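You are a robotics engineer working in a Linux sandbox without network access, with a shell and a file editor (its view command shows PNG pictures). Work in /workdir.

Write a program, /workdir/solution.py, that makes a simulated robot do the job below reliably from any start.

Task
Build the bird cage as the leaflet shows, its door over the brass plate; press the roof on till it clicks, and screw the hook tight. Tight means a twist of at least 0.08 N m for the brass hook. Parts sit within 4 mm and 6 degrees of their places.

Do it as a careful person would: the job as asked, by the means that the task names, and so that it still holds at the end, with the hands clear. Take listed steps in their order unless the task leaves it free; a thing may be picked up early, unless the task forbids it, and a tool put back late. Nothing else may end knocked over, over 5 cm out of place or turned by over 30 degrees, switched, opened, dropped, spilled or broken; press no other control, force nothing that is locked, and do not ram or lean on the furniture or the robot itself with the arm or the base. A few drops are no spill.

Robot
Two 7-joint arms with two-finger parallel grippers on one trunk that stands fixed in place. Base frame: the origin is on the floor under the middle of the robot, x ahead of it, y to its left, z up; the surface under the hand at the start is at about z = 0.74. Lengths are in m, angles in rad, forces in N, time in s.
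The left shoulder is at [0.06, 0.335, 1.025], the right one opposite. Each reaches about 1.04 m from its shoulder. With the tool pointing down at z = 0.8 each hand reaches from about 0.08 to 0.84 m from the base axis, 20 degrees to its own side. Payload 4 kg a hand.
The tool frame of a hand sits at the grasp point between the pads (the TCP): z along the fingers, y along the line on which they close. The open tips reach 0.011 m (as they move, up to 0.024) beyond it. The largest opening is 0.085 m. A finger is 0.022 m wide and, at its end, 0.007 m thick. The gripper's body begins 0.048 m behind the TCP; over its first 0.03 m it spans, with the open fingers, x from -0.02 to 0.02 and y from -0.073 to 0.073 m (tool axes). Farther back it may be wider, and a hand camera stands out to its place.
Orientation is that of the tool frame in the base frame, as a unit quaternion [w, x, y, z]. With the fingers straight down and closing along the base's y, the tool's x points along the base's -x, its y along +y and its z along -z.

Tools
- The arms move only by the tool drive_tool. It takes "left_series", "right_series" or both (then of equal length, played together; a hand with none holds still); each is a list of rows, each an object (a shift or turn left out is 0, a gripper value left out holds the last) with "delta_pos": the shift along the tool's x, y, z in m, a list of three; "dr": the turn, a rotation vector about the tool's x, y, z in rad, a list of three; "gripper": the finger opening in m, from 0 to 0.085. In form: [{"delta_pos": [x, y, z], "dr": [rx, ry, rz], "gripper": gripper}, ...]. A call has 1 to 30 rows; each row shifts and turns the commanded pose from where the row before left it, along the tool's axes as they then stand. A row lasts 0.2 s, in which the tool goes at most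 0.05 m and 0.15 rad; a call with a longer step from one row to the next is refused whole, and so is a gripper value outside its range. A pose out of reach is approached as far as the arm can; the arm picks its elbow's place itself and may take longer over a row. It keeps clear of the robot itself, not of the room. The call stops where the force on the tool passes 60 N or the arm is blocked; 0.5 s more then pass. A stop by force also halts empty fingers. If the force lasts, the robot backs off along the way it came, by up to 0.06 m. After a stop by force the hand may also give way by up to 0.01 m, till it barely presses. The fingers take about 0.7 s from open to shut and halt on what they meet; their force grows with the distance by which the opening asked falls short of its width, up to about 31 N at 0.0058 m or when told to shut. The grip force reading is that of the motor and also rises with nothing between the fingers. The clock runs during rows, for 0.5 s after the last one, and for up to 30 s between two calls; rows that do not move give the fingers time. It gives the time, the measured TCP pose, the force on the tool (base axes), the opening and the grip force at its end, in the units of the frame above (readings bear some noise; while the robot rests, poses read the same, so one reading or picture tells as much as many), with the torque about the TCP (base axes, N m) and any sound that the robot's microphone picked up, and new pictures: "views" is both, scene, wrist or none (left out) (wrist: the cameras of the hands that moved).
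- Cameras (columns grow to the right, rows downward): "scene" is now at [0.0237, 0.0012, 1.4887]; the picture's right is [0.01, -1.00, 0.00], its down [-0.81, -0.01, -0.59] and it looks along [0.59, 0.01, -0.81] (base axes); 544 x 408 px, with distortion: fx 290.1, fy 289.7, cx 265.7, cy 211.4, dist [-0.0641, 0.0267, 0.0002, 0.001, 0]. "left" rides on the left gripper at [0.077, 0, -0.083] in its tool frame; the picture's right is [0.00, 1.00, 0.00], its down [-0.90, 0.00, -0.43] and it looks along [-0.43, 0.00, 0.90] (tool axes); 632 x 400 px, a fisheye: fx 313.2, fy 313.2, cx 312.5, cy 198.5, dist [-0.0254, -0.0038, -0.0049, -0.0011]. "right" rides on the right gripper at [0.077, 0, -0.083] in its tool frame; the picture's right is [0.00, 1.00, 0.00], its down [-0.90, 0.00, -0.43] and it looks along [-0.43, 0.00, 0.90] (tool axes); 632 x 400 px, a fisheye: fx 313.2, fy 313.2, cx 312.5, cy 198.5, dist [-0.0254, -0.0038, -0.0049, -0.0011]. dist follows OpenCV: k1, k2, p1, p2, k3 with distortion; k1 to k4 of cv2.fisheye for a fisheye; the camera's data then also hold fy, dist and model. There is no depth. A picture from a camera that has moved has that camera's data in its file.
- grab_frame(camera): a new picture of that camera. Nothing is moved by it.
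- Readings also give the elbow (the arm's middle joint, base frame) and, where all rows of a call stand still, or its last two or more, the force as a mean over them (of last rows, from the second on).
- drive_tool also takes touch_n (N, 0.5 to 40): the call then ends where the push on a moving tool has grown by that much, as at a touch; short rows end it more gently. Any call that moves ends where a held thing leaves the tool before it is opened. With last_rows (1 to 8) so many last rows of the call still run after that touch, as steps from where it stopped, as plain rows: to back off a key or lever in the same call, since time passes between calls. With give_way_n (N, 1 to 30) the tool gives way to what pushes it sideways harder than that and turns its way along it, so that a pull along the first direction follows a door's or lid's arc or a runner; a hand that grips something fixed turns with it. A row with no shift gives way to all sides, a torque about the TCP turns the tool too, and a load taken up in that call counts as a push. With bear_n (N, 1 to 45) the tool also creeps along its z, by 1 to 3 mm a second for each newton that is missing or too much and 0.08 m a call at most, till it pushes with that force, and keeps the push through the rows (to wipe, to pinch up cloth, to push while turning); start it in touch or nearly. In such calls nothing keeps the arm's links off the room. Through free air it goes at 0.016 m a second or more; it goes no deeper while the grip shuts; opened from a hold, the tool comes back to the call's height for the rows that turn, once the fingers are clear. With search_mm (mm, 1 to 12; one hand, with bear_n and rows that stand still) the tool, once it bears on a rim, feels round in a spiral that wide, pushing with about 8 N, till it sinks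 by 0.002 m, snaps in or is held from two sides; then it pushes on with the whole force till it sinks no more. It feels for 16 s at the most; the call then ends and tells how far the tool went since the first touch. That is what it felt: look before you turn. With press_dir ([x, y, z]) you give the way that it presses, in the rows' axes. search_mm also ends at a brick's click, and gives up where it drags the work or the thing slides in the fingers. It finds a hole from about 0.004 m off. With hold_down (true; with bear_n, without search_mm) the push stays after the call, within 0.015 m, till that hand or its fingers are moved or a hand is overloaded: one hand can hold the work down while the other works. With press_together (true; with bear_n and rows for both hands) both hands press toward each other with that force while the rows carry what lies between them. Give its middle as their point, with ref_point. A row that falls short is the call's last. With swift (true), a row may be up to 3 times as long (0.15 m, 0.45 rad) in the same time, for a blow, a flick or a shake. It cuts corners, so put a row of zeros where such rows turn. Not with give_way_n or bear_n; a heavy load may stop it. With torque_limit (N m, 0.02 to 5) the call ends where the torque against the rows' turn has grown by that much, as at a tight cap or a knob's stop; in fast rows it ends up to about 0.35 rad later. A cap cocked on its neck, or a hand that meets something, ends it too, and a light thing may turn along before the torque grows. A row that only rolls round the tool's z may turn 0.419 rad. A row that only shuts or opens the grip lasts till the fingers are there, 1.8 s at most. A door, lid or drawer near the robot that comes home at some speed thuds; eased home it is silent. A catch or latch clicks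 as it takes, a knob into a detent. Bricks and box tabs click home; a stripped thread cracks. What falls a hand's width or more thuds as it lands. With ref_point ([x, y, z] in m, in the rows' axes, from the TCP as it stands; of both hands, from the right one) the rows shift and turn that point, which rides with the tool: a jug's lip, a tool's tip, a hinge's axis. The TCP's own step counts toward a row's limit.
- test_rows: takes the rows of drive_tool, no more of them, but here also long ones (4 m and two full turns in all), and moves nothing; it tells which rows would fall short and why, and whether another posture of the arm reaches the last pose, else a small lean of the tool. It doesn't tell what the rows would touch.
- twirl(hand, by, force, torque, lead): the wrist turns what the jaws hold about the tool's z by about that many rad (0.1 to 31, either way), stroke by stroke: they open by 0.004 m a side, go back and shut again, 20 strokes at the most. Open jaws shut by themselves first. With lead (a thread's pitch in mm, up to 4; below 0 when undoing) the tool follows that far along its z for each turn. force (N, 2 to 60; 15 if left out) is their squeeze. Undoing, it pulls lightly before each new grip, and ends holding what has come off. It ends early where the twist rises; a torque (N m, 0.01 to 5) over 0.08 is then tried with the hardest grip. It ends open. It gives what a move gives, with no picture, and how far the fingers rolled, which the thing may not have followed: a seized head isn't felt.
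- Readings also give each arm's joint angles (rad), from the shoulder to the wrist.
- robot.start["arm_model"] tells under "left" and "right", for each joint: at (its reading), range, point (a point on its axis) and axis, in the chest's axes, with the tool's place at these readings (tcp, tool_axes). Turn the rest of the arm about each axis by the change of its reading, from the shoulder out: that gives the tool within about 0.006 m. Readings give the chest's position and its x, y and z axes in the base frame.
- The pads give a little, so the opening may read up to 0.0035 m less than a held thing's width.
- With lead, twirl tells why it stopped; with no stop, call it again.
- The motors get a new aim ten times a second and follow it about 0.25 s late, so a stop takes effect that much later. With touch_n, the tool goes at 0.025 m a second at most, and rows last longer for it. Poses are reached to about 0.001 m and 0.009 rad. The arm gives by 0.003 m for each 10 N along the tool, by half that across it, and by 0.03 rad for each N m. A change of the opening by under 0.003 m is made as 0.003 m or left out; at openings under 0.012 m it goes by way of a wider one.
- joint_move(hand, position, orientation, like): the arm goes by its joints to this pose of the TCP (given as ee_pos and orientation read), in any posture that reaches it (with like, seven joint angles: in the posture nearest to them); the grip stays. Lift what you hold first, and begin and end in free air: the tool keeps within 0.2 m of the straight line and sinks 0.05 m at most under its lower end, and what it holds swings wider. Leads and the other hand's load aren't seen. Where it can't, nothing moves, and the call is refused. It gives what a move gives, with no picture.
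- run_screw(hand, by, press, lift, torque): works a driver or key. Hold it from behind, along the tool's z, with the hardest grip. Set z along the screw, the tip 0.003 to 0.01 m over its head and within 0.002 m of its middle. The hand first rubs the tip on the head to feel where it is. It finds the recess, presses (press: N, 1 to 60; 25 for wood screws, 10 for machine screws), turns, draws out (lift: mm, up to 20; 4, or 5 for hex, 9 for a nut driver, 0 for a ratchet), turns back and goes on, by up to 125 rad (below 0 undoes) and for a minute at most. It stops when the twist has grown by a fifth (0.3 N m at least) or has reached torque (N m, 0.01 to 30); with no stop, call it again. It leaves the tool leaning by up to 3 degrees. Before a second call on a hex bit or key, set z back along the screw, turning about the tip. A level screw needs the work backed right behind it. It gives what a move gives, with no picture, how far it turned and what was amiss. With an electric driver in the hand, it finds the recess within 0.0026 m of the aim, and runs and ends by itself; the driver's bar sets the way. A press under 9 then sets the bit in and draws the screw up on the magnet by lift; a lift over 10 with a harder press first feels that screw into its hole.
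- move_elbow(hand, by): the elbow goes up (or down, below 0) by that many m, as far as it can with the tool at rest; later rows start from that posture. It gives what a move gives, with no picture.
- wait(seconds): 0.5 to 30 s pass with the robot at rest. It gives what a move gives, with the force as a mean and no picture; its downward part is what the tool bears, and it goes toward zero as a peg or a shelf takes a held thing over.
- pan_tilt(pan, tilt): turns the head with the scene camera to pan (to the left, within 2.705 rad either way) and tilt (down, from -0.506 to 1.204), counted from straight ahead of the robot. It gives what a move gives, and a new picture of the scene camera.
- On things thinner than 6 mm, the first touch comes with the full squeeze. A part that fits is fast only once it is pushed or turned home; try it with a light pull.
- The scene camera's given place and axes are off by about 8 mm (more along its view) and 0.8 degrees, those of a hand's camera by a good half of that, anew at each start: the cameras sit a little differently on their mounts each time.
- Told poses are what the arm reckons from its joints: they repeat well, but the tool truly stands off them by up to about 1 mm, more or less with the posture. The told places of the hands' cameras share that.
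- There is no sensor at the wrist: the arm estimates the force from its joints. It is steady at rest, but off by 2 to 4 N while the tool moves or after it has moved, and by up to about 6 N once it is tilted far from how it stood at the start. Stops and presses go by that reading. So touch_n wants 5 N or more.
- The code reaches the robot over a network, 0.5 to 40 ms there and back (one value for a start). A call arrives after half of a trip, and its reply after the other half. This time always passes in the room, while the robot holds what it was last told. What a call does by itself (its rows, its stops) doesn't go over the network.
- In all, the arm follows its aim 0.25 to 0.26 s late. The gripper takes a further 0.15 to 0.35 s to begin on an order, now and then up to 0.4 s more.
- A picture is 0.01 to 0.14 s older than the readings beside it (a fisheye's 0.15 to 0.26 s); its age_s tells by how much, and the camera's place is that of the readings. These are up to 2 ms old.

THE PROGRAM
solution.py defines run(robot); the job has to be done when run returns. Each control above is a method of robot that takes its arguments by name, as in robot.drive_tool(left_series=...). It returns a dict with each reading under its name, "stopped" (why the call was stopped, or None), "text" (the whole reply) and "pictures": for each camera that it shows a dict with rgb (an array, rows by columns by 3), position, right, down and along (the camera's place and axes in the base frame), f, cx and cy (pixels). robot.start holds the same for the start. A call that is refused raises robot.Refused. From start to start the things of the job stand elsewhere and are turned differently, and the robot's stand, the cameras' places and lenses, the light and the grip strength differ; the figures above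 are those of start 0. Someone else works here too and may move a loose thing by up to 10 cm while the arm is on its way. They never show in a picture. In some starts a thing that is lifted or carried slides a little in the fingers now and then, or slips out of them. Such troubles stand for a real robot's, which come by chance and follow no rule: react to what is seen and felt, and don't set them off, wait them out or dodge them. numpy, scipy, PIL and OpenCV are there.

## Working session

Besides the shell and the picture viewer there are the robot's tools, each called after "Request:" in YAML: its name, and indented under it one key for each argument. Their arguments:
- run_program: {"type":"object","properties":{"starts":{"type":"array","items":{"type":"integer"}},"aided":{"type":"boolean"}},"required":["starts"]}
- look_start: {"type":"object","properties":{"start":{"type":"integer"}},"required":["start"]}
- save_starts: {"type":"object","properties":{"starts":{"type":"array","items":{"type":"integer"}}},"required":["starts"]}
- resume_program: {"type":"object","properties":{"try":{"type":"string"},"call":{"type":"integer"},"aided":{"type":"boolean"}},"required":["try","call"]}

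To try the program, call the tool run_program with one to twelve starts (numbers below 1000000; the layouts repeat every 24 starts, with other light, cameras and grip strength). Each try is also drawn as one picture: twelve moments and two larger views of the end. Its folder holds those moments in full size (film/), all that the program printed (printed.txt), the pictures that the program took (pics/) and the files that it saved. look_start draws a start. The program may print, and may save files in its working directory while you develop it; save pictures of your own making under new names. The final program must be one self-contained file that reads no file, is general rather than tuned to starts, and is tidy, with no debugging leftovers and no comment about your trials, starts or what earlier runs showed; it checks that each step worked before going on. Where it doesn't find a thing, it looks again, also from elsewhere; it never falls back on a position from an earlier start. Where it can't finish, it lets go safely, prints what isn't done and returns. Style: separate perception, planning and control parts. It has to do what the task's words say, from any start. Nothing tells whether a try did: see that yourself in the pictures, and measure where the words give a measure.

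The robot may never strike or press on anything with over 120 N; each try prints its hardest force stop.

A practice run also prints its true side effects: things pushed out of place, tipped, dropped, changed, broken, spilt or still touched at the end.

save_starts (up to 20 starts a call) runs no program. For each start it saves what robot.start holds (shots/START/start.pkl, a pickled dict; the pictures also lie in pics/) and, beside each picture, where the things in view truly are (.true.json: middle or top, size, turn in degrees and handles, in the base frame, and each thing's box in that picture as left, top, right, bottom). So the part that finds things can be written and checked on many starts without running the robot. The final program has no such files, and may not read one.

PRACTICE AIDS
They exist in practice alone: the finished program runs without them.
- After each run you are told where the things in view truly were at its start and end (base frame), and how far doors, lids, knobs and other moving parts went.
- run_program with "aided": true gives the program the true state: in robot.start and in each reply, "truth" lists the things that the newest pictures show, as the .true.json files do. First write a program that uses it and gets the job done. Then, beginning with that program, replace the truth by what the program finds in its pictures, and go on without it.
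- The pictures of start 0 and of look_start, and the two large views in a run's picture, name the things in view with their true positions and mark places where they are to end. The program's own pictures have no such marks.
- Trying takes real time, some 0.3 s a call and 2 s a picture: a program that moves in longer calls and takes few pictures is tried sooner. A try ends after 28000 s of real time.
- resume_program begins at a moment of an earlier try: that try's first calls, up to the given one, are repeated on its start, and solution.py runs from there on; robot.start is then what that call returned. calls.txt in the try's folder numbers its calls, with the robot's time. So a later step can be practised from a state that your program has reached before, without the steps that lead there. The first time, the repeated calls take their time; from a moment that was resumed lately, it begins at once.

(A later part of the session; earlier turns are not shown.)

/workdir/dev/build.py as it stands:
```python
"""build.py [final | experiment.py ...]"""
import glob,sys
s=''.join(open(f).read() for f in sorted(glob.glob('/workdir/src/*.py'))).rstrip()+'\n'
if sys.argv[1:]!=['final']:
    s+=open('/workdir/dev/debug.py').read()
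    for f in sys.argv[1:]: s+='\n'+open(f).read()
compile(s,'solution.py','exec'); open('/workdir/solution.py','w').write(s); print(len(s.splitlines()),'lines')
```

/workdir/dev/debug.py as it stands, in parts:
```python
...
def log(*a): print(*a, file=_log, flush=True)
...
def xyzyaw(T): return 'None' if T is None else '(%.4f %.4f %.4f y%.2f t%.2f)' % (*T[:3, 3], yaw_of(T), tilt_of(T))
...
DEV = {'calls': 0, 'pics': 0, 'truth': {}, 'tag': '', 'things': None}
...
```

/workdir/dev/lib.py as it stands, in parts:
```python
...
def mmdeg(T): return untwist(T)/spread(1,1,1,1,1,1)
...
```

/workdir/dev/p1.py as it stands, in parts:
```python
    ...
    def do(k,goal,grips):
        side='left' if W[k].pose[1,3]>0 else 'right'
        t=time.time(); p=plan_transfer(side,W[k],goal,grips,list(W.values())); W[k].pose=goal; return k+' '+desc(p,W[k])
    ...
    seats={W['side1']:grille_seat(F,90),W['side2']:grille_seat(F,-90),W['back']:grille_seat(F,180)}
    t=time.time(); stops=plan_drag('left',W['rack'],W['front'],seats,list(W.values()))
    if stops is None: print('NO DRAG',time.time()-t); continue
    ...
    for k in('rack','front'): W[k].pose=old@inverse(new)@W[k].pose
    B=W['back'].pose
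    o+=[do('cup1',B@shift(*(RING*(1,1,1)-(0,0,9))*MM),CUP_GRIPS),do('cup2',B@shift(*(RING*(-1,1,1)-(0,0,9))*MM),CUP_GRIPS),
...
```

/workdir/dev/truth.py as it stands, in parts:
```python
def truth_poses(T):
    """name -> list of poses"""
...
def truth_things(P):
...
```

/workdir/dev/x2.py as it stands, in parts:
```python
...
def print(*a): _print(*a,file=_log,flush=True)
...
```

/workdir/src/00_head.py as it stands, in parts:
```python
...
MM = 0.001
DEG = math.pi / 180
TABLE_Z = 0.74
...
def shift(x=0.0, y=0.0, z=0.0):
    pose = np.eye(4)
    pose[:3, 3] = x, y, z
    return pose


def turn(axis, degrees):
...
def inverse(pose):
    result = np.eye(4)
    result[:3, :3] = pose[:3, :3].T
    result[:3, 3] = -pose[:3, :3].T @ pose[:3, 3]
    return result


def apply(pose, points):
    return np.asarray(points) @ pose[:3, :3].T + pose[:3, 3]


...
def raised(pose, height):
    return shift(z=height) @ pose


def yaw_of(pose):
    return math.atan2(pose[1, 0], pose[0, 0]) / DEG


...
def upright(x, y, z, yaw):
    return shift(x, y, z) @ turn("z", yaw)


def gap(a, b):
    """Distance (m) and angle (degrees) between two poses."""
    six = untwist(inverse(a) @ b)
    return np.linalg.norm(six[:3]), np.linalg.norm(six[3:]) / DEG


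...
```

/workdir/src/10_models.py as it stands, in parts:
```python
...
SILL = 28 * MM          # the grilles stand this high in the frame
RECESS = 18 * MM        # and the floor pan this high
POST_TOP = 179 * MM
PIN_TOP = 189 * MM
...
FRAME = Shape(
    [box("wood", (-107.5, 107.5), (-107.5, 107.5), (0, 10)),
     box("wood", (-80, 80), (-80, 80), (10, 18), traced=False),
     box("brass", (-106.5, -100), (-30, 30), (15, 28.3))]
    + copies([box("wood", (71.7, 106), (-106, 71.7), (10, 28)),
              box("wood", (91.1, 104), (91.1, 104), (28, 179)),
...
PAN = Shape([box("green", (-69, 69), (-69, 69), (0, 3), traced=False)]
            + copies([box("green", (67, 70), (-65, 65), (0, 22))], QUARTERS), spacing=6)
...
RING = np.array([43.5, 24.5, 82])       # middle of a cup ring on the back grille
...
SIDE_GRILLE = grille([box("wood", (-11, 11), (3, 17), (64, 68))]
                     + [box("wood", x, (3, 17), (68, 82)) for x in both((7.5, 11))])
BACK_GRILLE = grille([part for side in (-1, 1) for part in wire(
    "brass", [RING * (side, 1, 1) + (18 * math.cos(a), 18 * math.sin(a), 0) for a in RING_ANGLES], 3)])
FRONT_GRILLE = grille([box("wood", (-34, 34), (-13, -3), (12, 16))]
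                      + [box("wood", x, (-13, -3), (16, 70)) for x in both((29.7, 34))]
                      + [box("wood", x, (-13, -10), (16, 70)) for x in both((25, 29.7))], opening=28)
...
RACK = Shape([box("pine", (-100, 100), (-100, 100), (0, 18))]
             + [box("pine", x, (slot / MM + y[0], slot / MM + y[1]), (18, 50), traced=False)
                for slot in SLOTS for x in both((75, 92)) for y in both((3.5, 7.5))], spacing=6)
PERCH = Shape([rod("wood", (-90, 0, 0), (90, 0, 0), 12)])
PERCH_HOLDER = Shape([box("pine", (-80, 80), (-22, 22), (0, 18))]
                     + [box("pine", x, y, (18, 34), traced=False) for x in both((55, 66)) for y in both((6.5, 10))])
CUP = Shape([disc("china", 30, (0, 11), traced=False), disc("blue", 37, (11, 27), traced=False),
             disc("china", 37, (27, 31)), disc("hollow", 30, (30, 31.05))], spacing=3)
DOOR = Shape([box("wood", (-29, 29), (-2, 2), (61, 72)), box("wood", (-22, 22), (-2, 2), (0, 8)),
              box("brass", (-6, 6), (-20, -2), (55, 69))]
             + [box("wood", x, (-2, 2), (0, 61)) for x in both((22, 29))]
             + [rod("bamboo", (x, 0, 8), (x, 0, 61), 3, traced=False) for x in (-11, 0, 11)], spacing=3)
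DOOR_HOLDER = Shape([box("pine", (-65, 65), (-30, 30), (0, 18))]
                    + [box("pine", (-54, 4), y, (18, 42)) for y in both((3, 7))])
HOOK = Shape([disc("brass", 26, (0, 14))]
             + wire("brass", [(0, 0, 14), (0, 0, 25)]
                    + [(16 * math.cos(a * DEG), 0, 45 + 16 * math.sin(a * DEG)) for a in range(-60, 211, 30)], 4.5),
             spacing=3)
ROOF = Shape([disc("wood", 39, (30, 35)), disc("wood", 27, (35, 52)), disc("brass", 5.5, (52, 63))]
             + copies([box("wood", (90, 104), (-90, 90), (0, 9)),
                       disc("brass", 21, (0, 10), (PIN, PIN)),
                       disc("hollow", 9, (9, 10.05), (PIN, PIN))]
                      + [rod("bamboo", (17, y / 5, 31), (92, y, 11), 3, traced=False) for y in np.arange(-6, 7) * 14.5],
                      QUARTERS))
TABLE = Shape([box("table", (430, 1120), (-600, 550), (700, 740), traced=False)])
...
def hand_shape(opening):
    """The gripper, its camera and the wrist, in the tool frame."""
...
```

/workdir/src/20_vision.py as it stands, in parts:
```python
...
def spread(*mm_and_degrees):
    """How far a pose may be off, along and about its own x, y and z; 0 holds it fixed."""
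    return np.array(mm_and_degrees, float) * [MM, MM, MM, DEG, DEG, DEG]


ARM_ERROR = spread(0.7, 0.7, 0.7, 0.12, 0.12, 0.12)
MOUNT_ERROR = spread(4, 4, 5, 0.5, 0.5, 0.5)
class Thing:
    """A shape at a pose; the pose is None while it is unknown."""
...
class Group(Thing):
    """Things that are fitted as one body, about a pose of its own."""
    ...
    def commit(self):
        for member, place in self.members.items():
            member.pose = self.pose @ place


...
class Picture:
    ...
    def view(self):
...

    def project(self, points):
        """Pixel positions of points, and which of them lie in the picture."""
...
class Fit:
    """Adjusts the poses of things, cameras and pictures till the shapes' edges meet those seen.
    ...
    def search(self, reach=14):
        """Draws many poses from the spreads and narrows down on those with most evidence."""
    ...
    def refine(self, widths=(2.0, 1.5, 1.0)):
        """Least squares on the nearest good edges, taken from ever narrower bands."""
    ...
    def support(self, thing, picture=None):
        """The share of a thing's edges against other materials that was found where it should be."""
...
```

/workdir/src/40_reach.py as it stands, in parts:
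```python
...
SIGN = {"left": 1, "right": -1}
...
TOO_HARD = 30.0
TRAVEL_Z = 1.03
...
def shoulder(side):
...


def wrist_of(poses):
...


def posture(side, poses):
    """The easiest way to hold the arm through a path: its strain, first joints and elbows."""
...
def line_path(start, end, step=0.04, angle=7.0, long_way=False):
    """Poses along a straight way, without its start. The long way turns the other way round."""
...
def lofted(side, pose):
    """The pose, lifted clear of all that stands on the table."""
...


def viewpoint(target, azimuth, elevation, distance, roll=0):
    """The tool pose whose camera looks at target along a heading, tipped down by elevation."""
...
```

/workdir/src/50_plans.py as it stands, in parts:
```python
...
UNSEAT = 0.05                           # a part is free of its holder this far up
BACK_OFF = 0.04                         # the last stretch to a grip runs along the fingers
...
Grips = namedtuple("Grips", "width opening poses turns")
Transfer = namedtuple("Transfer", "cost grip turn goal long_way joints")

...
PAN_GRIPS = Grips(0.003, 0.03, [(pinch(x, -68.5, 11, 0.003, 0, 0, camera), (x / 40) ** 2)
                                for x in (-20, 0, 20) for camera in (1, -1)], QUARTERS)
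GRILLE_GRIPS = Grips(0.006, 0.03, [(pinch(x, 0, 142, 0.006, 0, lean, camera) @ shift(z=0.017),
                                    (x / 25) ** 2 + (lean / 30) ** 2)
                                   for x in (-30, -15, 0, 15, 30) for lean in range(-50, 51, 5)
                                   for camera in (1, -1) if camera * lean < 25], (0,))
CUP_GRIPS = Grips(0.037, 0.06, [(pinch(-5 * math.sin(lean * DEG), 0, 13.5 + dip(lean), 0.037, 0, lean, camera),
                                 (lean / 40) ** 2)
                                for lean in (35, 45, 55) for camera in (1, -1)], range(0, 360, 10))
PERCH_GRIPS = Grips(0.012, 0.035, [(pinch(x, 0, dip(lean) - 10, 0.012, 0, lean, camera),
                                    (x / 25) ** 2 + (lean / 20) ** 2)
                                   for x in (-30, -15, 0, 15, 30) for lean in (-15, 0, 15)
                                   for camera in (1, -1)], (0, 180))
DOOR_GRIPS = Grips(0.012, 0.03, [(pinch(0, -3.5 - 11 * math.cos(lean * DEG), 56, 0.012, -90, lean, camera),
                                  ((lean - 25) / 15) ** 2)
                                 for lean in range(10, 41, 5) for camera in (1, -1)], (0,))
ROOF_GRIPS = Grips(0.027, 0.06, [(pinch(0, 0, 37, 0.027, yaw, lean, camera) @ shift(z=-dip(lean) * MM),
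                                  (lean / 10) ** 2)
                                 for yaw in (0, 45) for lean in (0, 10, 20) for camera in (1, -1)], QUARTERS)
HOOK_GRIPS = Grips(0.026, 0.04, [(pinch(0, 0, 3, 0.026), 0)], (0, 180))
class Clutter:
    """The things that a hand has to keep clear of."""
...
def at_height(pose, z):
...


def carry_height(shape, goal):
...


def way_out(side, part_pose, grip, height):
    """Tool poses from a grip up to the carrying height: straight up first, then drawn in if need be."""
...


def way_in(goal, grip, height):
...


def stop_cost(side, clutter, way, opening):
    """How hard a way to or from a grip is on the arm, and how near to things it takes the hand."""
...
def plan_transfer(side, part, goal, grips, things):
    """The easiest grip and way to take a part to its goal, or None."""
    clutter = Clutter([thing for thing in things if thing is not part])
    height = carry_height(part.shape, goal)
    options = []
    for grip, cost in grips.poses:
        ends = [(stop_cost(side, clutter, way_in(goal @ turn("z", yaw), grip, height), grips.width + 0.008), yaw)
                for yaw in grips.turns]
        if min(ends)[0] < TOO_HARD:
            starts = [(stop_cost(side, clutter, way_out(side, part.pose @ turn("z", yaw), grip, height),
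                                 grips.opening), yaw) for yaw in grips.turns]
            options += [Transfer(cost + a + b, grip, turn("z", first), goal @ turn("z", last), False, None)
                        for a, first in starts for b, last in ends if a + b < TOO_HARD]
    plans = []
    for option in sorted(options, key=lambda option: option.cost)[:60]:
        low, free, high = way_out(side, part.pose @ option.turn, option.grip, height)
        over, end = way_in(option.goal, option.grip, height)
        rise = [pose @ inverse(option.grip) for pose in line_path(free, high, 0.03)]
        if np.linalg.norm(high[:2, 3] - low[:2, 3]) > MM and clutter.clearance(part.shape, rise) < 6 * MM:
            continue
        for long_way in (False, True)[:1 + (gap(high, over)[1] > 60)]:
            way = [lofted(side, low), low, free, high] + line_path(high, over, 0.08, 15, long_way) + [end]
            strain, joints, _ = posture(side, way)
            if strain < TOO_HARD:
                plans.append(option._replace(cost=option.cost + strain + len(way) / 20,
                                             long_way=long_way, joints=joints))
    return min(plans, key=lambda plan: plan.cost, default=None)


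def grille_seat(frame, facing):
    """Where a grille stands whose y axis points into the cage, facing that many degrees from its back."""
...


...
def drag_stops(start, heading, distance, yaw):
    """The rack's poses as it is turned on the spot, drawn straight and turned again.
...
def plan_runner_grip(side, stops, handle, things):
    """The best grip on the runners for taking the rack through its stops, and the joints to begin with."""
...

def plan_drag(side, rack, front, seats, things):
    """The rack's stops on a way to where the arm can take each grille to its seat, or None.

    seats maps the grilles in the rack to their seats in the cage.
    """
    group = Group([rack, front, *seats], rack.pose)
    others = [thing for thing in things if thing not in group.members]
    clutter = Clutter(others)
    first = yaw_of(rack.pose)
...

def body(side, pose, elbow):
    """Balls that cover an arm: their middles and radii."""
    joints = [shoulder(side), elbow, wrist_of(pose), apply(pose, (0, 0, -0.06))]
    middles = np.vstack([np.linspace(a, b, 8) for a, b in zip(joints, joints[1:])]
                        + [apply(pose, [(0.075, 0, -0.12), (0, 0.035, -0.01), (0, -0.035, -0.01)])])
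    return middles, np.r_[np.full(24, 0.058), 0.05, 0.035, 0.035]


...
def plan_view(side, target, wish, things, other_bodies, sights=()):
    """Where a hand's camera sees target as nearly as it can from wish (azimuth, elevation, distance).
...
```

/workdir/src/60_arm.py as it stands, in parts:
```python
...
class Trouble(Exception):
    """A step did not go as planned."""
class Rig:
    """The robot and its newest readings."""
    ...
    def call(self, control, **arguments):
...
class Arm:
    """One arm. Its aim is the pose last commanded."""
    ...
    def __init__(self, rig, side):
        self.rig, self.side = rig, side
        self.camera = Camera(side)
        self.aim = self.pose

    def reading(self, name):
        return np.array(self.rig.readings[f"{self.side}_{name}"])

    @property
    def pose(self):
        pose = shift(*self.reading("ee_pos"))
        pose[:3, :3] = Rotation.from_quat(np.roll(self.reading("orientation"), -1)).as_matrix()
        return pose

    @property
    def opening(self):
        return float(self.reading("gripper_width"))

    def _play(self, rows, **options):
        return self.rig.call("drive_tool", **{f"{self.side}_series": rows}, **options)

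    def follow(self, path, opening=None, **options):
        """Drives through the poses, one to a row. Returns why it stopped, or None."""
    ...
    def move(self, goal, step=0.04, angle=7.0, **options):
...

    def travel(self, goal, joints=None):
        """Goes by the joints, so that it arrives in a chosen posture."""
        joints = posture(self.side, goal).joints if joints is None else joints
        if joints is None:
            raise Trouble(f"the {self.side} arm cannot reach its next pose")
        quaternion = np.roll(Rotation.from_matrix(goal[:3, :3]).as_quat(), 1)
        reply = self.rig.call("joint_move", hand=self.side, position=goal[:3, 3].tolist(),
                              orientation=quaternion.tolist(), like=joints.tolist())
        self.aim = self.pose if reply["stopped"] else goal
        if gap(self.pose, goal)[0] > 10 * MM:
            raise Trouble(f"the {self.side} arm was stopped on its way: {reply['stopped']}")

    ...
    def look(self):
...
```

```bash
cd /workdir && python3 - <<'EOF'
p='/workdir/src/50_plans.py'; s=open(p).read()
a=s.index('def plan_drag'); b=s.index('def body(')
s=s[:a]+'''def plan_drag(side, rack, front, things, price):
    """The rack's stops on a free way to the place that price likes best, or None.

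    things are those that do not ride on the rack; price gives a cost for each of many rack poses.
    """
    yaws = yaw_of(rack.pose) + np.arange(-60, 61, 5)
    distances = np.arange(-18, 19) * 0.01
    drawn = np.array([[drag_stops(rack.pose, yaw, distance, yaw)[2] for distance in distances] for yaw in yaws])
    ends = np.tile(np.array([turn("z", yaw) for yaw in yaws]), (len(yaws), len(distances), 1, 1, 1))
    ends[..., 3] = drawn[:, :, None, :, 3]
    points = np.unique(np.round(Clutter(things).points[:, :2] / 0.008), axis=0) * 0.008
    points = points[np.linalg.norm(points - rack.pose[:2, 3], axis=1) < 0.35]
    room = np.array([abs((points - row[..., None, :2, 3]) @ row[..., :2, :2] - (0, 0.005)).max(-1).min(-1, initial=1)
                     for row in ends])
    mid_yaw, mid_distance = len(yaws) // 2, len(distances) // 2
    free = room >= min(0.117, room[mid_yaw, mid_distance, mid_yaw] - MM)
    free &= (abs(ends[..., 1, 3]) < 0.42) & (ends[..., 0, 3] > 0.56) & (ends[..., 0, 3] < 0.83)
    i, j, k = np.indices(free.shape)
    costs = price(ends) + (abs(i - mid_yaw) + abs(j - mid_distance) + abs(k - i)) / 2

    def between(a, b):
        return slice(min(a, b), max(a, b) + 1)

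    tried = 0
    for i, j, k in sorted(np.argwhere(free & (costs < 2 * TOO_HARD)).tolist(), key=lambda index: costs[tuple(index)]):
        if (free[mid_yaw, mid_distance, between(mid_yaw, i)].all() and free[i, between(mid_distance, j), i].all()
                and free[i, j, between(i, k)].all()):
            stops = drag_stops(rack.pose, yaws[i], distances[j], yaws[k])
            if plan_runner_grip(side, stops, inverse(rack.pose) @ front.pose, things):
                return stops
            tried += 1
            if tried == 200:
                break
    return None


def reach_price(side, rack, seats, things):
    """Prices rack poses by how hard they make it to take grilles to their seats."""
    clutter = Clutter(things)

    def price(ends):
        total = 0
        for part, seat in seats.items():
            height = carry_height(part.shape, seat)
            lift = UNSEAT if part.shape is BACK_GRILLE else height - part.pose[2, 3]
            easiest = np.full(ends.shape[:-2], np.inf)
            for grip, cost in GRILLE_GRIPS.poses:
                cost += stop_cost(side, clutter, way_in(seat, grip, height), GRILLE_GRIPS.opening)
                if cost < TOO_HARD:
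                    wrists = ends @ np.r_[wrist_of(inverse(rack.pose) @ raised(part.pose, lift) @ grip), 1]
                    span = np.linalg.norm(wrists[..., :3] - shoulder(side), axis=-1)
                    easiest = np.minimum(easiest, cost + (np.maximum(span - 0.69, 0) / 0.008) ** 2)
            total = total + np.where(easiest < 18, easiest, np.inf)
        return total
    return price


def home_price(home):
    """Prices rack poses by how far they are from home."""
    def price(ends):
        distance = np.linalg.norm(ends[..., :2, 3] - home[:2, 3], axis=-1)
        degrees = np.arccos(np.clip(ends[..., :2, 0] @ home[:2, 0], -1, 1)) / DEG
        return (distance / 0.006) ** 2 + (degrees / 4) ** 2
    return price


'''+s[b:]
open(p,'w').write(s)
p='/workdir/dev/p1.py'; s=open(p).read()
a=s.index('    t=time.time(); stops'); b=s.index("    B=W['back']")
s=s[:a]+'''    old=W['rack'].pose; riders=[W[k] for k in('rack','front','side1','side2','back')]
    def drag(price):
        t=time.time(); stops=plan_drag('left',W['rack'],W['front'],[t for t in W.values() if t not in riders],price)
        if stops is None: print('NO DRAG %.1fs'%(time.time()-t),end=' '); return False
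        new=stops[-1]; print('->',round(yaw_of(stops[1])),(new[:2,3]*1000).round(),round(yaw_of(new)),'%.1fs'%(time.time()-t),end=' ')
        D=new@inverse(W['rack'].pose)
        for t in riders: t.pose=D@t.pose
        return True
    for i,(t,g) in enumerate(seats.items()):
        p=plan_transfer('left',t,g,GRILLE_GRIPS,list(W.values()))
        if p is None or p.cost>20:
            for n in range(3,i,-1):
                if drag(reach_price('left',W['rack'],dict(list(seats.items())[i:n]),[t for t in W.values() if t not in riders])): break
        o+=[do(t.name,g,GRILLE_GRIPS)]; riders.remove(t)
    drag(home_price(old)); print()
'''+s[b:]
open(p,'w').write(s)
EOF
time python3 dev/p1.py 0 1 2 3 4 5 6 7 8 9 10 11 | cut -c1-175
```

```text
== layout 0 rack [0.75 0.22] -92 -> -122 [714. 240.] -127 0.8s -> -122 [747. 219.] -92 0.6s 
    pan c3.7 u-20 l0^ | side1 c7.6 u11 l30^ | side2 c1.7 u4 l30^ | back c7.2 u-9 l50^ | cup1 c8.6 u11 l35^ | cup2 c8.8 u11 l35^ | perch c0.6 u0 l0^ | front c2.9 u-4 l30^ | doo
== layout 1 rack [0.76 0.24] -88 -> -143 [763. 239.] -143 0.7s -> -143 [763. 239.] -88 0.5s 
    pan c3.7 u20 l0^ | side1 c6.8 u11 l30^ | side2 c2.0 u19 l30^ | back c5.6 u21 l50^ | cup1 c8.7 u11 l35^ | cup2 c8.8 u11 l35^ | perch c0.6 u0 l0^ | front c2.8 u-5 l35^ | doo
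== layout 2 rack [0.74 0.21] -91 -> -116 [687. 236.] -116 0.8s -> -116 [740. 209.] -91 0.7s 
    pan c3.7 u20 l0^ | side1 c7.0 u11 l30^ | side2 c2.4 u5 l35^ | back c8.3 u-9 l50^ | cup1 c8.5 u11 l35^ | cup2 c8.2 u13 l45v | perch c0.6 u0 l0^ | front c2.0 u-3 l25^ | door
== layout 3 rack [0.78 0.23] -83 -> -143 [778. 232.] -143 0.7s -> -143 [778. 232.] -83 0.5s 
    pan c3.7 u-20 l0^ | side1 c5.2 u-4 l30^ | side2 c2.2 u5 l35^ | back c5.0 u21 l50^ | cup1 c8.6 u11 l35^ | cup2 c8.3 u13 l45v | perch c0.6 u0 l0^ | front c1.9 u-4 l30^ | doo
== layout 4 rack [0.79 0.27] -108 -> -103 [646. 308.] -103 0.7s -> -103 [792. 275.] -108 0.4s 
    pan c3.7 u20 l0^ | side1 c7.3 u26 l30^ | side2 c2.1 u3 l25^ | back c10.0 u-9 l50^ | cup1 c8.7 u11 l35^ | cup2 c8.4 u13 l45v | perch c0.6 u0 l0^ | front c11.4 u-15 l0^ | do
== layout 5 rack [0.78 0.29] -79 -> -134 [777. 289.] -134 0.7s -> -134 [777. 289.] -79 0.4s 
    pan c3.7 u20 l0^ | side1 c5.3 u-4 l30^ | side2 c2.6 u20 l35^ | back c5.2 u21 l50^ | cup1 c8.6 u11 l35^ | cup2 c8.2 u13 l45v | perch c0.6 u0 l0^ | front c1.9 u-4 l30^ | doo
== layout 6 rack [0.76 0.23] -101 -> -106 [654. 258.] -106 0.8s -> -106 [760. 228.] -101 0.5s 
    pan c3.7 u-20 l0^ | side1 c7.7 u26 l30^ | side2 c3.2 u-10 l35^ | back c10.4 u21 l50^ | cup1 c8.6 u11 l35^ | cup2 c8.7 u13 l45v | perch c0.6 u0 l0^ | front c10.6 u-1 l5v | 
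== layout 7 rack [0.75 0.25] -98 -> -138 [750. 247.] -138 0.7s -> -138 [750. 247.] -98 0.5s 
    pan c3.7 u20 l0^ | side1 c11.3 u11 l30^ | side2 c1.8 u4 l30^ | back c5.0 u21 l50^ | cup1 c8.5 u11 l35^ | cup2 c8.6 u11 l35^ | perch c0.6 u0 l0^ | front c8.9 u25 l40^ | doo
== layout 8 rack [0.75 0.25] -98 -> -138 [752. 251.] -138 0.7s -> -138 [752. 251.] -98 0.5s 
    pan c3.7 u20 l0^ | side1 c11.5 u11 l30^ | side2 c1.8 u4 l30^ | back c5.0 u21 l50^ | cup1 c8.6 u11 l35^ | cup2 c8.2 u13 l45v | perch c0.6 u0 l0^ | front c10.0 u25 l40^ | do
== layout 9 rack [0.77 0.28] -63 -> -108 [722. 294.] -123 0.7s -> -108 [770. 278.] -63 0.5s 
    pan c3.7 u20 l0^ | side1 c1.8 u-4 l30^ | side2 c1.8 u4 l30^ | back c5.2 u21 l50^ | cup1 c8.6 u11 l35^ | cup2 c8.2 u13 l45v | perch c0.6 u0 l0^ | front c0.8 u-2 l15v | door
== layout 10 rack [0.75 0.26] -83 -> -133 [750. 263.] -133 0.7s -> -133 [750. 263.] -83 0.5s 
    pan c3.7 u20 l0^ | side1 c5.4 u10 l40^ | side2 c2.2 u5 l35^ | back c5.1 u21 l50^ | cup1 c8.6 u11 l35^ | cup2 c8.3 u13 l45v | perch c0.6 u0 l0^ | front c1.4 u-3 l25^ | door
== layout 11 rack [0.76 0.24] -99 -> -134 [760. 243.] -134 0.7s -> -134 [760. 243.] -99 0.6s 
    pan c3.7 u20 l0^ | side1 c17.1 u25 l40^ | side2 c2.6 u20 l35^ | back c6.5 u21 l50^ | cup1 c8.6 u11 l35^ | cup2 c8.8 u11 l35^ | perch c0.6 u0 l0^ | front c10.5 u-1 l5v | do
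real	1m4.924s
user	1m3.906s
sys	0m0.226s
```

```bash
cd /workdir && python3 - <<'EOF'
p='/workdir/src/50_plans.py'; s=open(p).read()
s=s.replace('"cost grip turn goal long_way joints"','"cost grip start_turn goal_turn long_way joints"')
s=s.replace('turn("z", first), goal @ turn("z", last), False','turn("z", first), turn("z", last), False')
s=s.replace("part.pose @ option.turn","part.pose @ option.start_turn").replace("way_in(option.goal, option.grip","way_in(goal @ option.goal_turn, option.grip")
open(p,'w').write(s)
EOF
cat > src/30_scene.py <<'EOF'
# ======================================================================================
# Perception: the things on the table
# ======================================================================================

ROUGH = spread(7, 7, 0, 0, 0, 4)
FINE = spread(2, 2, 0, 0, 0, 1.2)
GOOD_FIT = 0.4


class Scene:
    """All things of the job, as last seen."""

    def __init__(self):
        self.frame = Thing("cage frame", FRAME)
        self.pan = Thing("floor pan", PAN)
        self.rack = Thing("grille rack", RACK)
        self.front = Thing("front grille", FRONT_GRILLE)
        self.sides = [Thing(f"{which} side grille", SIDE_GRILLE) for which in ("first", "second")]
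        self.back = Thing("back grille", BACK_GRILLE)
        self.cups = [Thing(f"{which} seed cup", CUP) for which in ("first", "second")]
        self.perch = Thing("perch", PERCH)
        self.perch_holder = Thing("perch holder", PERCH_HOLDER)
        self.door = Thing("sliding door", DOOR)
        self.door_holder = Thing("door holder", DOOR_HOLDER)
        self.roof = Thing("roof", ROOF)
        self.hook = Thing("hook", HOOK)
        self.table = Thing("table", TABLE, np.eye(4))
        self.things = [self.frame, self.pan, self.rack, self.front, *self.sides, self.back, *self.cups,
                       self.perch, self.perch_holder, self.door, self.door_holder, self.roof, self.hook]
        self.holders = {self.rack: [self.front, *self.sides, self.back], self.perch_holder: [self.perch],
                        self.door_holder: [self.door, self.hook]}

    def company(self, thing):
        """The thing with its holder and all else that is still in that holder."""
        for holder, parts in self.holders.items():
            if thing is holder or thing in parts:
                return [holder] + parts
        return [thing]

    def taken(self, part):
        for parts in self.holders.values():
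            if part in parts:
                parts.remove(part)

    def scenery(self, without=()):
        return [thing for thing in self.things + [self.table] if thing not in without]

    def adjust(self, members, pictures, play, reach=14):
        """Refits things that stand together. Returns whether they were seen there."""
        group = Group(members, members[0].pose)
        free = {group: play, **{picture: ARM_ERROR for picture in pictures}}
        fit = Fit(pictures, [group], self.scenery(members), free).search(reach).refine()
        seen = fit.support(group) > GOOD_FIT
        if seen:
            group.commit()
        return seen

    def calibrate(self, pictures):
        """Fits the cameras' mounting errors together with the frame."""
        free = {self.frame: ROUGH, **{picture.camera: MOUNT_ERROR for picture in pictures},
                **{picture: ARM_ERROR for picture in pictures}}
        fit = Fit(pictures, [self.frame], self.scenery(), free, fingers=True).search(20).search(8).refine()
        return all(fit.support(self.frame, picture) > GOOD_FIT for picture in pictures)

    def sight(self, load, tool, slip, receivers, pictures, hands):
        """Fits a held part against the things that are to receive it. Returns whether it was seen."""
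        held = Group([load], tool)
        free = {held: slip, **{picture: ARM_ERROR for picture in pictures}, **receivers}
        targets = [held] + [thing for thing in {self.frame: None, **receivers}]
        fit = Fit(pictures, targets, self.scenery([load]) + hands, free).search().refine()
        seen = fit.support(held) > GOOD_FIT
        if seen:
            held.commit()
        return seen


EOF
cat >> src/60_arm.py <<'EOF'
EOF
python3 - <<'EOF'
p='/workdir/src/60_arm.py'; s=open(p).read()
s=s.replace('''    def travel(self, goal''','''    def settle(self, goal):
        """A short move that also takes up the arm's tracking error."""
        self.move(goal, 0.01, 2)
        distance, degrees = gap(self.pose, goal)
        if distance > 0.3 * MM or degrees > 0.15:
            self.move(goal @ inverse(self.pose) @ self.aim)

    def travel(self, goal''')
s=s.replace('''    def _play(''','''    @property
    def hand(self):
        return Thing("hand", hand_shape(round(self.opening, 3)), self.pose)

    def _play(''')
open(p,'w').write(s)
EOF
cat > src/70_job.py <<'EOF'
# ======================================================================================
# Control: the assembly
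# ======================================================================================

# seat: gives the part's goal; entry: how far above it the part first meets what receives it;
# receivers: the parts that it goes into, with their play; slip: its play in the fingers (tool axes);
# view: azimuth, elevation and distance from which the other hand watches.
Step = namedtuple("Step", "part grips seat entry receivers slip view")

FLAT_SLIP = spread(3, 0.8, 3, 0.4, 2.5, 0.4)
ROUND_SLIP = spread(3, 0.8, 3, 1.5, 3, 1.5)
IN_GROOVES = spread(0.7, 0.4, 0.3, 0.15, 0.1, 0.15)


class Job:
    def __init__(self, robot):
        self.rig = Rig(robot)
        self.arms = {side: Arm(self.rig, side) for side in SIGN}
        self.scene = Scene()
        self.rack_home = None

    def other(self, arm):
        return self.arms["left" if arm.side == "right" else "right"]

    def arm_for(self, thing):
        return self.arms["left" if thing.pose[1, 3] > self.scene.frame.pose[1, 3] else "right"]

    # ------------------------------------------------------------------ getting about

    def rise(self, arm):
        if arm.aim[2, 3] < TRAVEL_Z - 5 * MM:
            arm.move(lofted(arm.side, arm.aim))

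    def park(self, arm):
        rest = shift(0.33, 0.38 * SIGN[arm.side], 1.14) @ turn("x", 180)
        if gap(arm.aim, rest)[0] > 0.01:
            self.rise(arm)
            arm.travel(rest)

    def clear_hands(self):
        """Lifts both hands and brings in one that stands over or beyond the railing."""
        for arm in self.arms.values():
            if abs(arm.aim[1, 3]) > 0.45:
                arm.move(at_height(arm.aim, 1.2))
                arm.move(shift(y=0.36 * SIGN[arm.side] - arm.aim[1, 3]) @ arm.aim)
            elif arm.aim[2, 3] < 1.08:
                arm.move(at_height(arm.aim, 1.08))

    def take_view(self, arm, target, wish, bodies=(), things=()):
        """Brings a hand's camera to look at target. Returns the way back, or None if there is no such view."""
        plan = plan_view(arm.side, target, wish, self.scene.things + list(things), bodies)
        if plan is None:
            return None
        way, joints = plan
        self.rise(arm)
        arm.travel(way[0], joints)
        arm.follow(line_path(way[0], way[1]) + line_path(way[1], way[2]), opening=Arm.WIDE)
        return way[1]

    # ------------------------------------------------------------------ looking

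    def survey(self):
        scene = self.scene
        self.clear_hands()
        for arm in self.arms.values():
            self.park(arm)
        self.find_all()
        middle = scene.frame.pose[:3, 3] + (0, 0, 0.08)
        pictures = []
        for arm in self.arms.values():
            sign = SIGN[arm.side]
            for azimuth, elevation, roll in ((-10, 55, 180), (-75, 55, 135), (-35, 65, 0)):
                arm.travel(lofted(arm.side, viewpoint(middle, sign * azimuth, elevation, 0.36, sign * roll)))
                pictures.append(arm.look())
            self.park(arm)
        if not scene.calibrate(pictures):
            raise Trouble("the cameras could not be calibrated on the frame")

    def locate(self, arm, thing, play):
        if not self.scene.adjust(self.scene.company(thing), [arm.look()], play):
            raise Trouble(f"the {thing.name} is not where it was")

    # ------------------------------------------------------------------ one part

    def plan(self, arm, step):
        return plan_transfer(arm.side, step.part, step.seat(), step.grips, self.scene.things)

    def take(self, arm, step, plan):
        """Grips the part and lifts it to the carrying height."""
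        part, grips = step.part, step.grips

        def tool():
            return part.pose @ plan.start_turn @ plan.grip

        self.rise(arm)
        arm.travel(lofted(arm.side, tool()), plan.joints)
        arm.grip(grips.opening)
        self.locate(arm, part, ROUGH)
        arm.move(raised(tool() @ shift(z=-BACK_OFF), 0.01))
        self.locate(arm, part, FINE)
        if len(self.scene.company(part)) > 1:
            self.scene.adjust([part], [arm.look()], spread(3, 0.7, 0, 0, 0, 0.5))
        arm.move(tool() @ shift(z=-BACK_OFF))
        if arm.move(tool(), 0.005, touch_n=9):
            raise Trouble(f"the hand met something on its way to the {part.name}")
        if abs(arm.grip(0) - grips.width) > 2.5 * MM:
            raise Trouble(f"the fingers did not close on the {part.name}")
        low, free, high = way_out(arm.side, part.pose @ plan.start_turn, plan.grip, carry_height(part.shape, step.seat()))
        self.scene.taken(part)
        stopped = arm.follow(line_path(low, free, 0.01) + line_path(free, high, 0.025))
        part.pose = arm.pose @ inverse(plan.grip)
        if stopped:
            raise Trouble(f"the {part.name} was lost while lifting: {stopped}")

    def carry(self, arm, step, path, **options):
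        hold = inverse(arm.pose) @ step.part.pose
        stopped = arm.follow(path, **options)
        step.part.pose = arm.pose @ hold
        return stopped

    def bring(self, arm, step, place):
        """Moves the hand so that the held part comes to this place."""
        hold = inverse(arm.pose) @ step.part.pose
        arm.settle(place @ inverse(hold))
        step.part.pose = arm.pose @ hold

    def sight(self, arm, step, watching):
        pictures = [arm.look()] + [self.other(arm).look()] * watching
        if not self.scene.sight(step.part, arm.pose, step.slip, step.receivers, pictures, [arm.hand]):
            raise Trouble(f"the {step.part.name} is not seen in the hand")

    def install(self, step):
        part = step.part
        arm = self.arm_for(part)
        helper = self.other(arm)
        plan = self.plan(arm, step)
        if plan is None:
            raise Trouble(f"there is no way to take the {part.name} to its place")

        def goal(above=0.0):
            return raised(step.seat() @ plan.goal_turn, above)

        self.park(helper)
        self.take(arm, step, plan)
        over = at_height(goal(), carry_height(part.shape, goal()))
        way = line_path(arm.aim, over @ plan.grip, 0.03, 6, plan.long_way)
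        stops = way[len(way) // 2::3] + [way[-1], goal() @ plan.grip]
        bodies = [body(arm.side, pose, elbow) for pose, elbow in zip(stops, posture(arm.side, stops).elbow)]
        loads = [Thing("load", part.shape, pose @ inverse(plan.grip)) for pose in stops]
        way_back = self.take_view(helper, goal(step.entry)[:3, 3] + (0, 0, 0.02), step.view, bodies, loads)
        if self.carry(arm, step, way):
            raise Trouble(f"the {part.name} was lost on its way")
        self.carry(arm, step, line_path(arm.aim, goal(step.entry + 0.016) @ plan.grip, 0.02))
        for _ in range(4):
            self.sight(arm, step, way_back is not None)
            place = goal(step.entry + 0.004)
            corners = np.array([part.shape.low, part.shape.high])
            miss = np.linalg.norm((apply(part.pose, corners) - apply(place, corners))[:, :2], axis=1).max()
            if miss < 0.4 * MM and part.pose[2, 3] < place[2, 3] + 3 * MM:
                break
            self.bring(arm, step, place)
        self.lower(arm, step, goal)
        arm.grip(step.grips.width + 0.008)
        arm.move(arm.aim @ shift(z=-BACK_OFF), 0.01)
        self.check(arm, step, goal, way_back is not None)
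        self.rise(arm)
        if way_back is not None:
            helper.move(way_back)

    def lower(self, arm, step, goal):
        def sink(height, pace, force):
            path = line_path(arm.aim, raised(arm.aim, goal(height)[2, 3] - step.part.pose[2, 3]), pace)
            return self.carry(arm, step, path, touch_n=force)

        stopped = sink(max(step.entry - 0.008, 0), 0.0015, 6)
        if not stopped and step.entry > 0.02:
            stopped = sink(0.005, 0.005, 10)
        if not stopped:
            sink(-0.002, 0.0015, 6)
        if step.part.pose[2, 3] > goal(0.004)[2, 3]:
            raise Trouble(f"the {step.part.name} did not go in")

    def check(self, arm, step, goal, watching):
        pictures = [arm.look()] + [self.other(arm).look()] * watching
        part = step.part
        if not self.scene.sight(part, part.pose, spread(2, 2, 2, 1.5, 1.5, 1.5), {}, pictures, [arm.hand]):
            raise Trouble(f"the {part.name} is not seen in its place")

    # ------------------------------------------------------------------ the rack

    def drag_rack(self, price):
        scene = self.scene
        rack, front, arm = scene.rack, scene.front, self.arm_for(scene.rack)
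        riders = scene.company(rack)
        others = [thing for thing in scene.things if thing not in riders]
        stops = plan_drag(arm.side, rack, front, others, price)
        if stops is None:
            return False
        handle = inverse(rack.pose) @ front.pose
        grip, joints = plan_runner_grip(arm.side, stops, handle, others)
        self.park(self.other(arm))
        self.rise(arm)
        near = front.pose @ grip @ shift(z=-BACK_OFF)
        arm.travel(lofted(arm.side, near), joints)
        arm.move(raised(near, 0.03), opening=Arm.WIDE)
        picture = arm.look()
        if not scene.adjust(riders, [picture], ROUGH):
            raise Trouble("the grille rack is not where it was")
        scene.adjust([front], [picture], spread(3, 0.7, 0, 0, 0, 0.5))
        arm.move(front.pose @ grip @ shift(z=-BACK_OFF))
        if arm.move(front.pose @ grip, 0.005, touch_n=9) or abs(arm.grip(0) - 0.068) > 3 * MM:
            raise Trouble("the fingers did not close on the door runners")
        group = Group(riders, rack.pose)
        hold = inverse(rack.pose) @ arm.aim
        way = [pose @ hold for a, b in zip([rack.pose] + stops[1:], stops[1:]) for pose in line_path(a, b, 0.008, 2.5)]
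        arm.follow(way)
        group.pose = upright(*(arm.pose @ inverse(hold))[:2, 3], TABLE_Z, yaw_of(arm.pose @ inverse(hold)))
        group.commit()
        arm.grip(Arm.WIDE)
        arm.move(arm.aim @ shift(z=-BACK_OFF), 0.02)
        arm.move(raised(arm.aim, 0.03))
        picture = arm.look()
        scene.adjust([front], [picture], spread(2, 2, 0, 0, 0, 2))
        scene.adjust([thing for thing in riders if thing is not front], [picture], spread(5, 2, 0, 0, 0, 3))
        self.rise(arm)
        return True

    def fit_grilles(self, steps):
        """Puts in the grilles that stand behind the front one, moving their rack where they are out of reach."""
        scene = self.scene
        self.rack_home = scene.rack.pose
        for index, step in enumerate(steps):
            arm = self.arm_for(step.part)
            plan = self.plan(arm, step)
            if plan is None or plan.cost > 18:
                others = [thing for thing in scene.things if thing not in scene.company(scene.rack)]
                for last in range(len(steps), index, -1):
                    seats = {later.part: later.seat() for later in steps[index:last]}
                    if self.drag_rack(reach_price(arm.side, scene.rack, seats, others)):
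                        break
            self.install(step)
        if gap(scene.rack.pose, self.rack_home)[0] > 0.015 or gap(scene.rack.pose, self.rack_home)[1] > 10:
            self.drag_rack(home_price(self.rack_home))

    # ------------------------------------------------------------------ the leaflet

    def steps(self):
        scene = self.scene
        frame = scene.frame

        def grille_step(part, facing):
            return Step(part, GRILLE_GRIPS, lambda: grille_seat(frame.pose, facing), POST_TOP - SILL, {},
                        FLAT_SLIP, (45, 35, 0.26))

        def cup_step(part, side):
            return Step(part, CUP_GRIPS, lambda: scene.back.pose @ shift(*(RING * (side, 1, 1) - (0, 0, 9.5)) * MM),
                        0.011, {scene.back: IN_GROOVES}, ROUND_SLIP, (-45, 50, 0.24))

        return {
            "pan": Step(scene.pan, PAN_GRIPS, lambda: frame.pose @ shift(z=RECESS), SILL - RECESS, {},
                        spread(3, 1, 3, 2, 2, 0.5), (45, 55, 0.32)),
            "side1": grille_step(scene.sides[0], 90), "side2": grille_step(scene.sides[1], -90),
            "back": grille_step(scene.back, 180),
            "cup1": cup_step(scene.cups[0], 1), "cup2": cup_step(scene.cups[1], -1),
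            "perch": Step(scene.perch, PERCH_GRIPS, lambda: frame.pose @ turn("z", 90) @ shift(z=SILL + 0.074),
                          0.014, {side: IN_GROOVES for side in scene.sides}, spread(3, 0.8, 2, 0.2, 2.5, 0.5),
                          (15, 40, 0.26)),
            "front": grille_step(scene.front, 0),
            "door": Step(scene.door, DOOR_GRIPS, lambda: scene.front.pose @ shift(0, -0.0065, 0.016), 0.054,
                         {scene.front: IN_GROOVES}, ROUND_SLIP, (-60, 45, 0.2)),
            "roof": Step(scene.roof, ROOF_GRIPS, lambda: frame.pose @ shift(z=POST_TOP), PIN_TOP - POST_TOP, {},
                         spread(3, 1, 3, 1.5, 2.5, 2), (-45, 35, 0.3)),
            "hook": Step(scene.hook, HOOK_GRIPS, lambda: scene.roof.pose @ shift(z=0.052), 0.011,
                         {scene.roof: spread(0.7, 0.7, 0.5, 0.2, 0.2, 0.3)}, spread(3, 0.8, 2, 1.5, 2.5, 4),
                         (-70, 15, 0.19)),
        }


EOF
cat >> dev/debug.py <<'EOF'
def _wrap(cls, name, before=None, after=None):
    f = getattr(cls, name)
    def g(self, *a, **k):
        if before: before(self, *a, **k)
        t = time.process_time(); r = f(self, *a, **k)
        if after: after(self, r, time.process_time() - t, *a, **k)
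        return r
    setattr(cls, name, g)
def _fit_done(fit, r, t, *a, **k):
    out = []
    for item, six in zip(fit.free, (fit.state * fit.scale).reshape(-1, 6)):
        if not isinstance(item, Picture): out.append('%s %s' % (item.name, np.round(six / spread(1, 1, 1, 1, 1, 1), 1)))
    sup = ' '.join('%s:' % th.name + '/'.join('%.2f' % fit.support(th, p) for p in fit.pictures) for th in fit.targets)
    log('     FIT', sup, '|', ' '.join(out), 'n', sum(len(t.points) for t in fit.traces))
    ims = []
    for P in fit.pictures:
        im = P.data['rgb']; im = np.clip(im * min(2.0, 110 / np.median(im)), 0, 255).astype(np.uint8); im = cv2.resize(im, None, fx=2, fy=2, interpolation=cv2.INTER_CUBIC)
        for tr, f in zip(fit.traces, fit.found):
            if tr.picture is P:
                for p, ok in zip((P.project(apply(tr.thing.pose, tr.points))[0] + .5) * 2 - .5, f): cv2.circle(im, (int(p[0] * 16), int(p[1] * 16)), 16, (0, 255, 0) if ok else (255, 0, 0), -1, cv2.LINE_AA, 4)
        ims.append(im[::-1, ::-1] if P.data['down'][2] > 0 else im)
    DEV['fits'] = DEV.get('fits', 0) + 1
    if len({i.shape for i in ims}) == 1: cv2.imwrite('f%03d_p%03d.jpg' % (DEV['fits'], DEV['pics'] - 1), np.vstack(ims)[:, :, ::-1])
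_wrap(Fit, 'refine', after=_fit_done)
for _n in ('install', 'take', 'lower', 'check'):
    _wrap(Job, _n, before=lambda self, *a, _n=_n, **k: (log('==', _n, [x.part.name for x in a if isinstance(x, Step)]), DEV.update(tag=_n + ' ' + [x.part.name for x in a if isinstance(x, Step)][0]), dump(self) if _n == 'install' else 0))
_wrap(Job, 'drag_rack', before=lambda self, *a: (log('== drag'), DEV.update(tag='drag')))
_wrap(Job, 'bring', before=lambda self, arm, step, place: log('     BRING', np.round(mmdeg(inverse(place) @ step.part.pose), 2)))
_wrap(Job, 'lower', after=lambda self, r, t, arm, step, goal: log('     LOWERED', np.round(mmdeg(inverse(goal()) @ step.part.pose), 2)))
_wrap(Job, 'check', after=lambda self, r, t, arm, step, goal, w: log('     CHECK', np.round(mmdeg(inverse(goal()) @ step.part.pose), 2), xyzyaw(step.part.pose)))
_wrap(Job, '__init__', after=lambda self, r, t, robot: DEV.update(things=self.scene.things))
def dump(job):
    s = job.scene
    st = {'poses': {t.name: t.pose for t in s.things}, 'holders': {h.name: [p.name for p in ps] for h, ps in s.holders.items()}, 'cams': {k: a.camera.pose for k, a in job.arms.items()}, 'rack_home': job.rack_home}
    pickle.dump(st, open('state_%03d.pkl' % DEV['calls'], 'wb'))
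def restore(job, st):
    s = job.scene; by = {t.name: t for t in s.things}
    for n, p in st['poses'].items(): by[n].pose = np.array(p)
    s.holders = {by[h]: [by[p] for p in ps] for h, ps in st['holders'].items()}
    for k, p in st['cams'].items(): job.arms[k].camera.pose = np.array(p)
    job.rack_home = None if st['rack_home'] is None else np.array(st['rack_home'])
EOF
cat > dev/aid.py <<'EOF'
exec_truth = True
def _find_all(self):
    T = list(self.rig.robot.start['truth']) + list(self.rig.call('grab_frame', camera='scene')['truth'])
    W = truth_things(truth_poses(T)); s = self.scene
    for k, t in dict(frame=s.frame, pan=s.pan, rack=s.rack, front=s.front, side1=s.sides[0], side2=s.sides[1], back=s.back, cup1=s.cups[0], cup2=s.cups[1], perch=s.perch, pholder=s.perch_holder, door=s.door, dholder=s.door_holder, roof=s.roof, hook=s.hook).items():
        t.pose = W[k].pose
Job.find_all = _find_all
EOF
cat > dev/e7.py <<'EOF'
def run(robot):
    job = Job(robot)
    try:
        job.survey()
        S = job.steps()
        job.install(S['pan'])
        job.fit_grilles([S['side1'], S['side2'], S['back']])
        for k in ('cup1', 'cup2', 'perch', 'front', 'door', 'roof'): job.install(S[k])
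    except Trouble as e:
        print('TROUBLE', e); log('TROUBLE', e)
    dump(job)
EOF
python3 dev/build.py dev/truth.py dev/aid.py dev/e7.py; python3 - <<'EOF'
exec(open('/workdir/dev/lib.py').read())
for side,sign in SIGN.items():
  for az,el,roll in ((-10, 55, 180), (-75, 55, 135), (-35, 65, 0)):
    v=lofted(side,viewpoint((.615,-.02,.82),sign*az,el,.36,sign*roll)); p=posture(side,v); print(side,v[:3,3],p.strain,p.joints)
  print(posture(side,shift(0.33, 0.38 * sign, 1.14) @ turn("x", 180)))
EOF
```

```text
1586 lines
left [0.5  0.   1.05] 0.0018680851273822486 [0.7  0.49 0.   1.23 0.09 1.28 2.6 ]
left [0.61 0.11 1.04] 2.3596554080288956 [ 0.2   0.84  0.    0.68 -0.39  1.77 -2.77]
left [0.5  0.06 1.03] 0.7003178245582721 [ 1.29  0.18  0.89  2.19  1.36 -0.25 -1.33]
Posture(strain=np.float64(4.166046768691846e-33), joints=array([-0.17, -0.1 , -0.  ,  1.65, -0.  ,  1.59,  0.17]), elbow=array([[0.02, 0.33, 1.44]]))
right [ 0.5  -0.04  1.05] 0.0768957596954225 [ 0.42  0.44 -0.34  1.33  0.24  1.26  2.54]
right [ 0.61 -0.15  1.04] 2.025197146359962 [ 0.06  0.82 -0.22  0.72 -0.24  1.75 -2.77]
right [ 0.5  -0.1   1.03] 0.5697075432301439 [ 1.33  0.16  1.06  2.23  1.42 -0.35 -1.31]
Posture(strain=np.float64(4.166046768691844e-33), joints=array([-0.17, -0.1 ,  0.  ,  1.65,  0.  ,  1.59,  0.17]), elbow=array([[ 0.02, -0.33,  1.44]]))
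```

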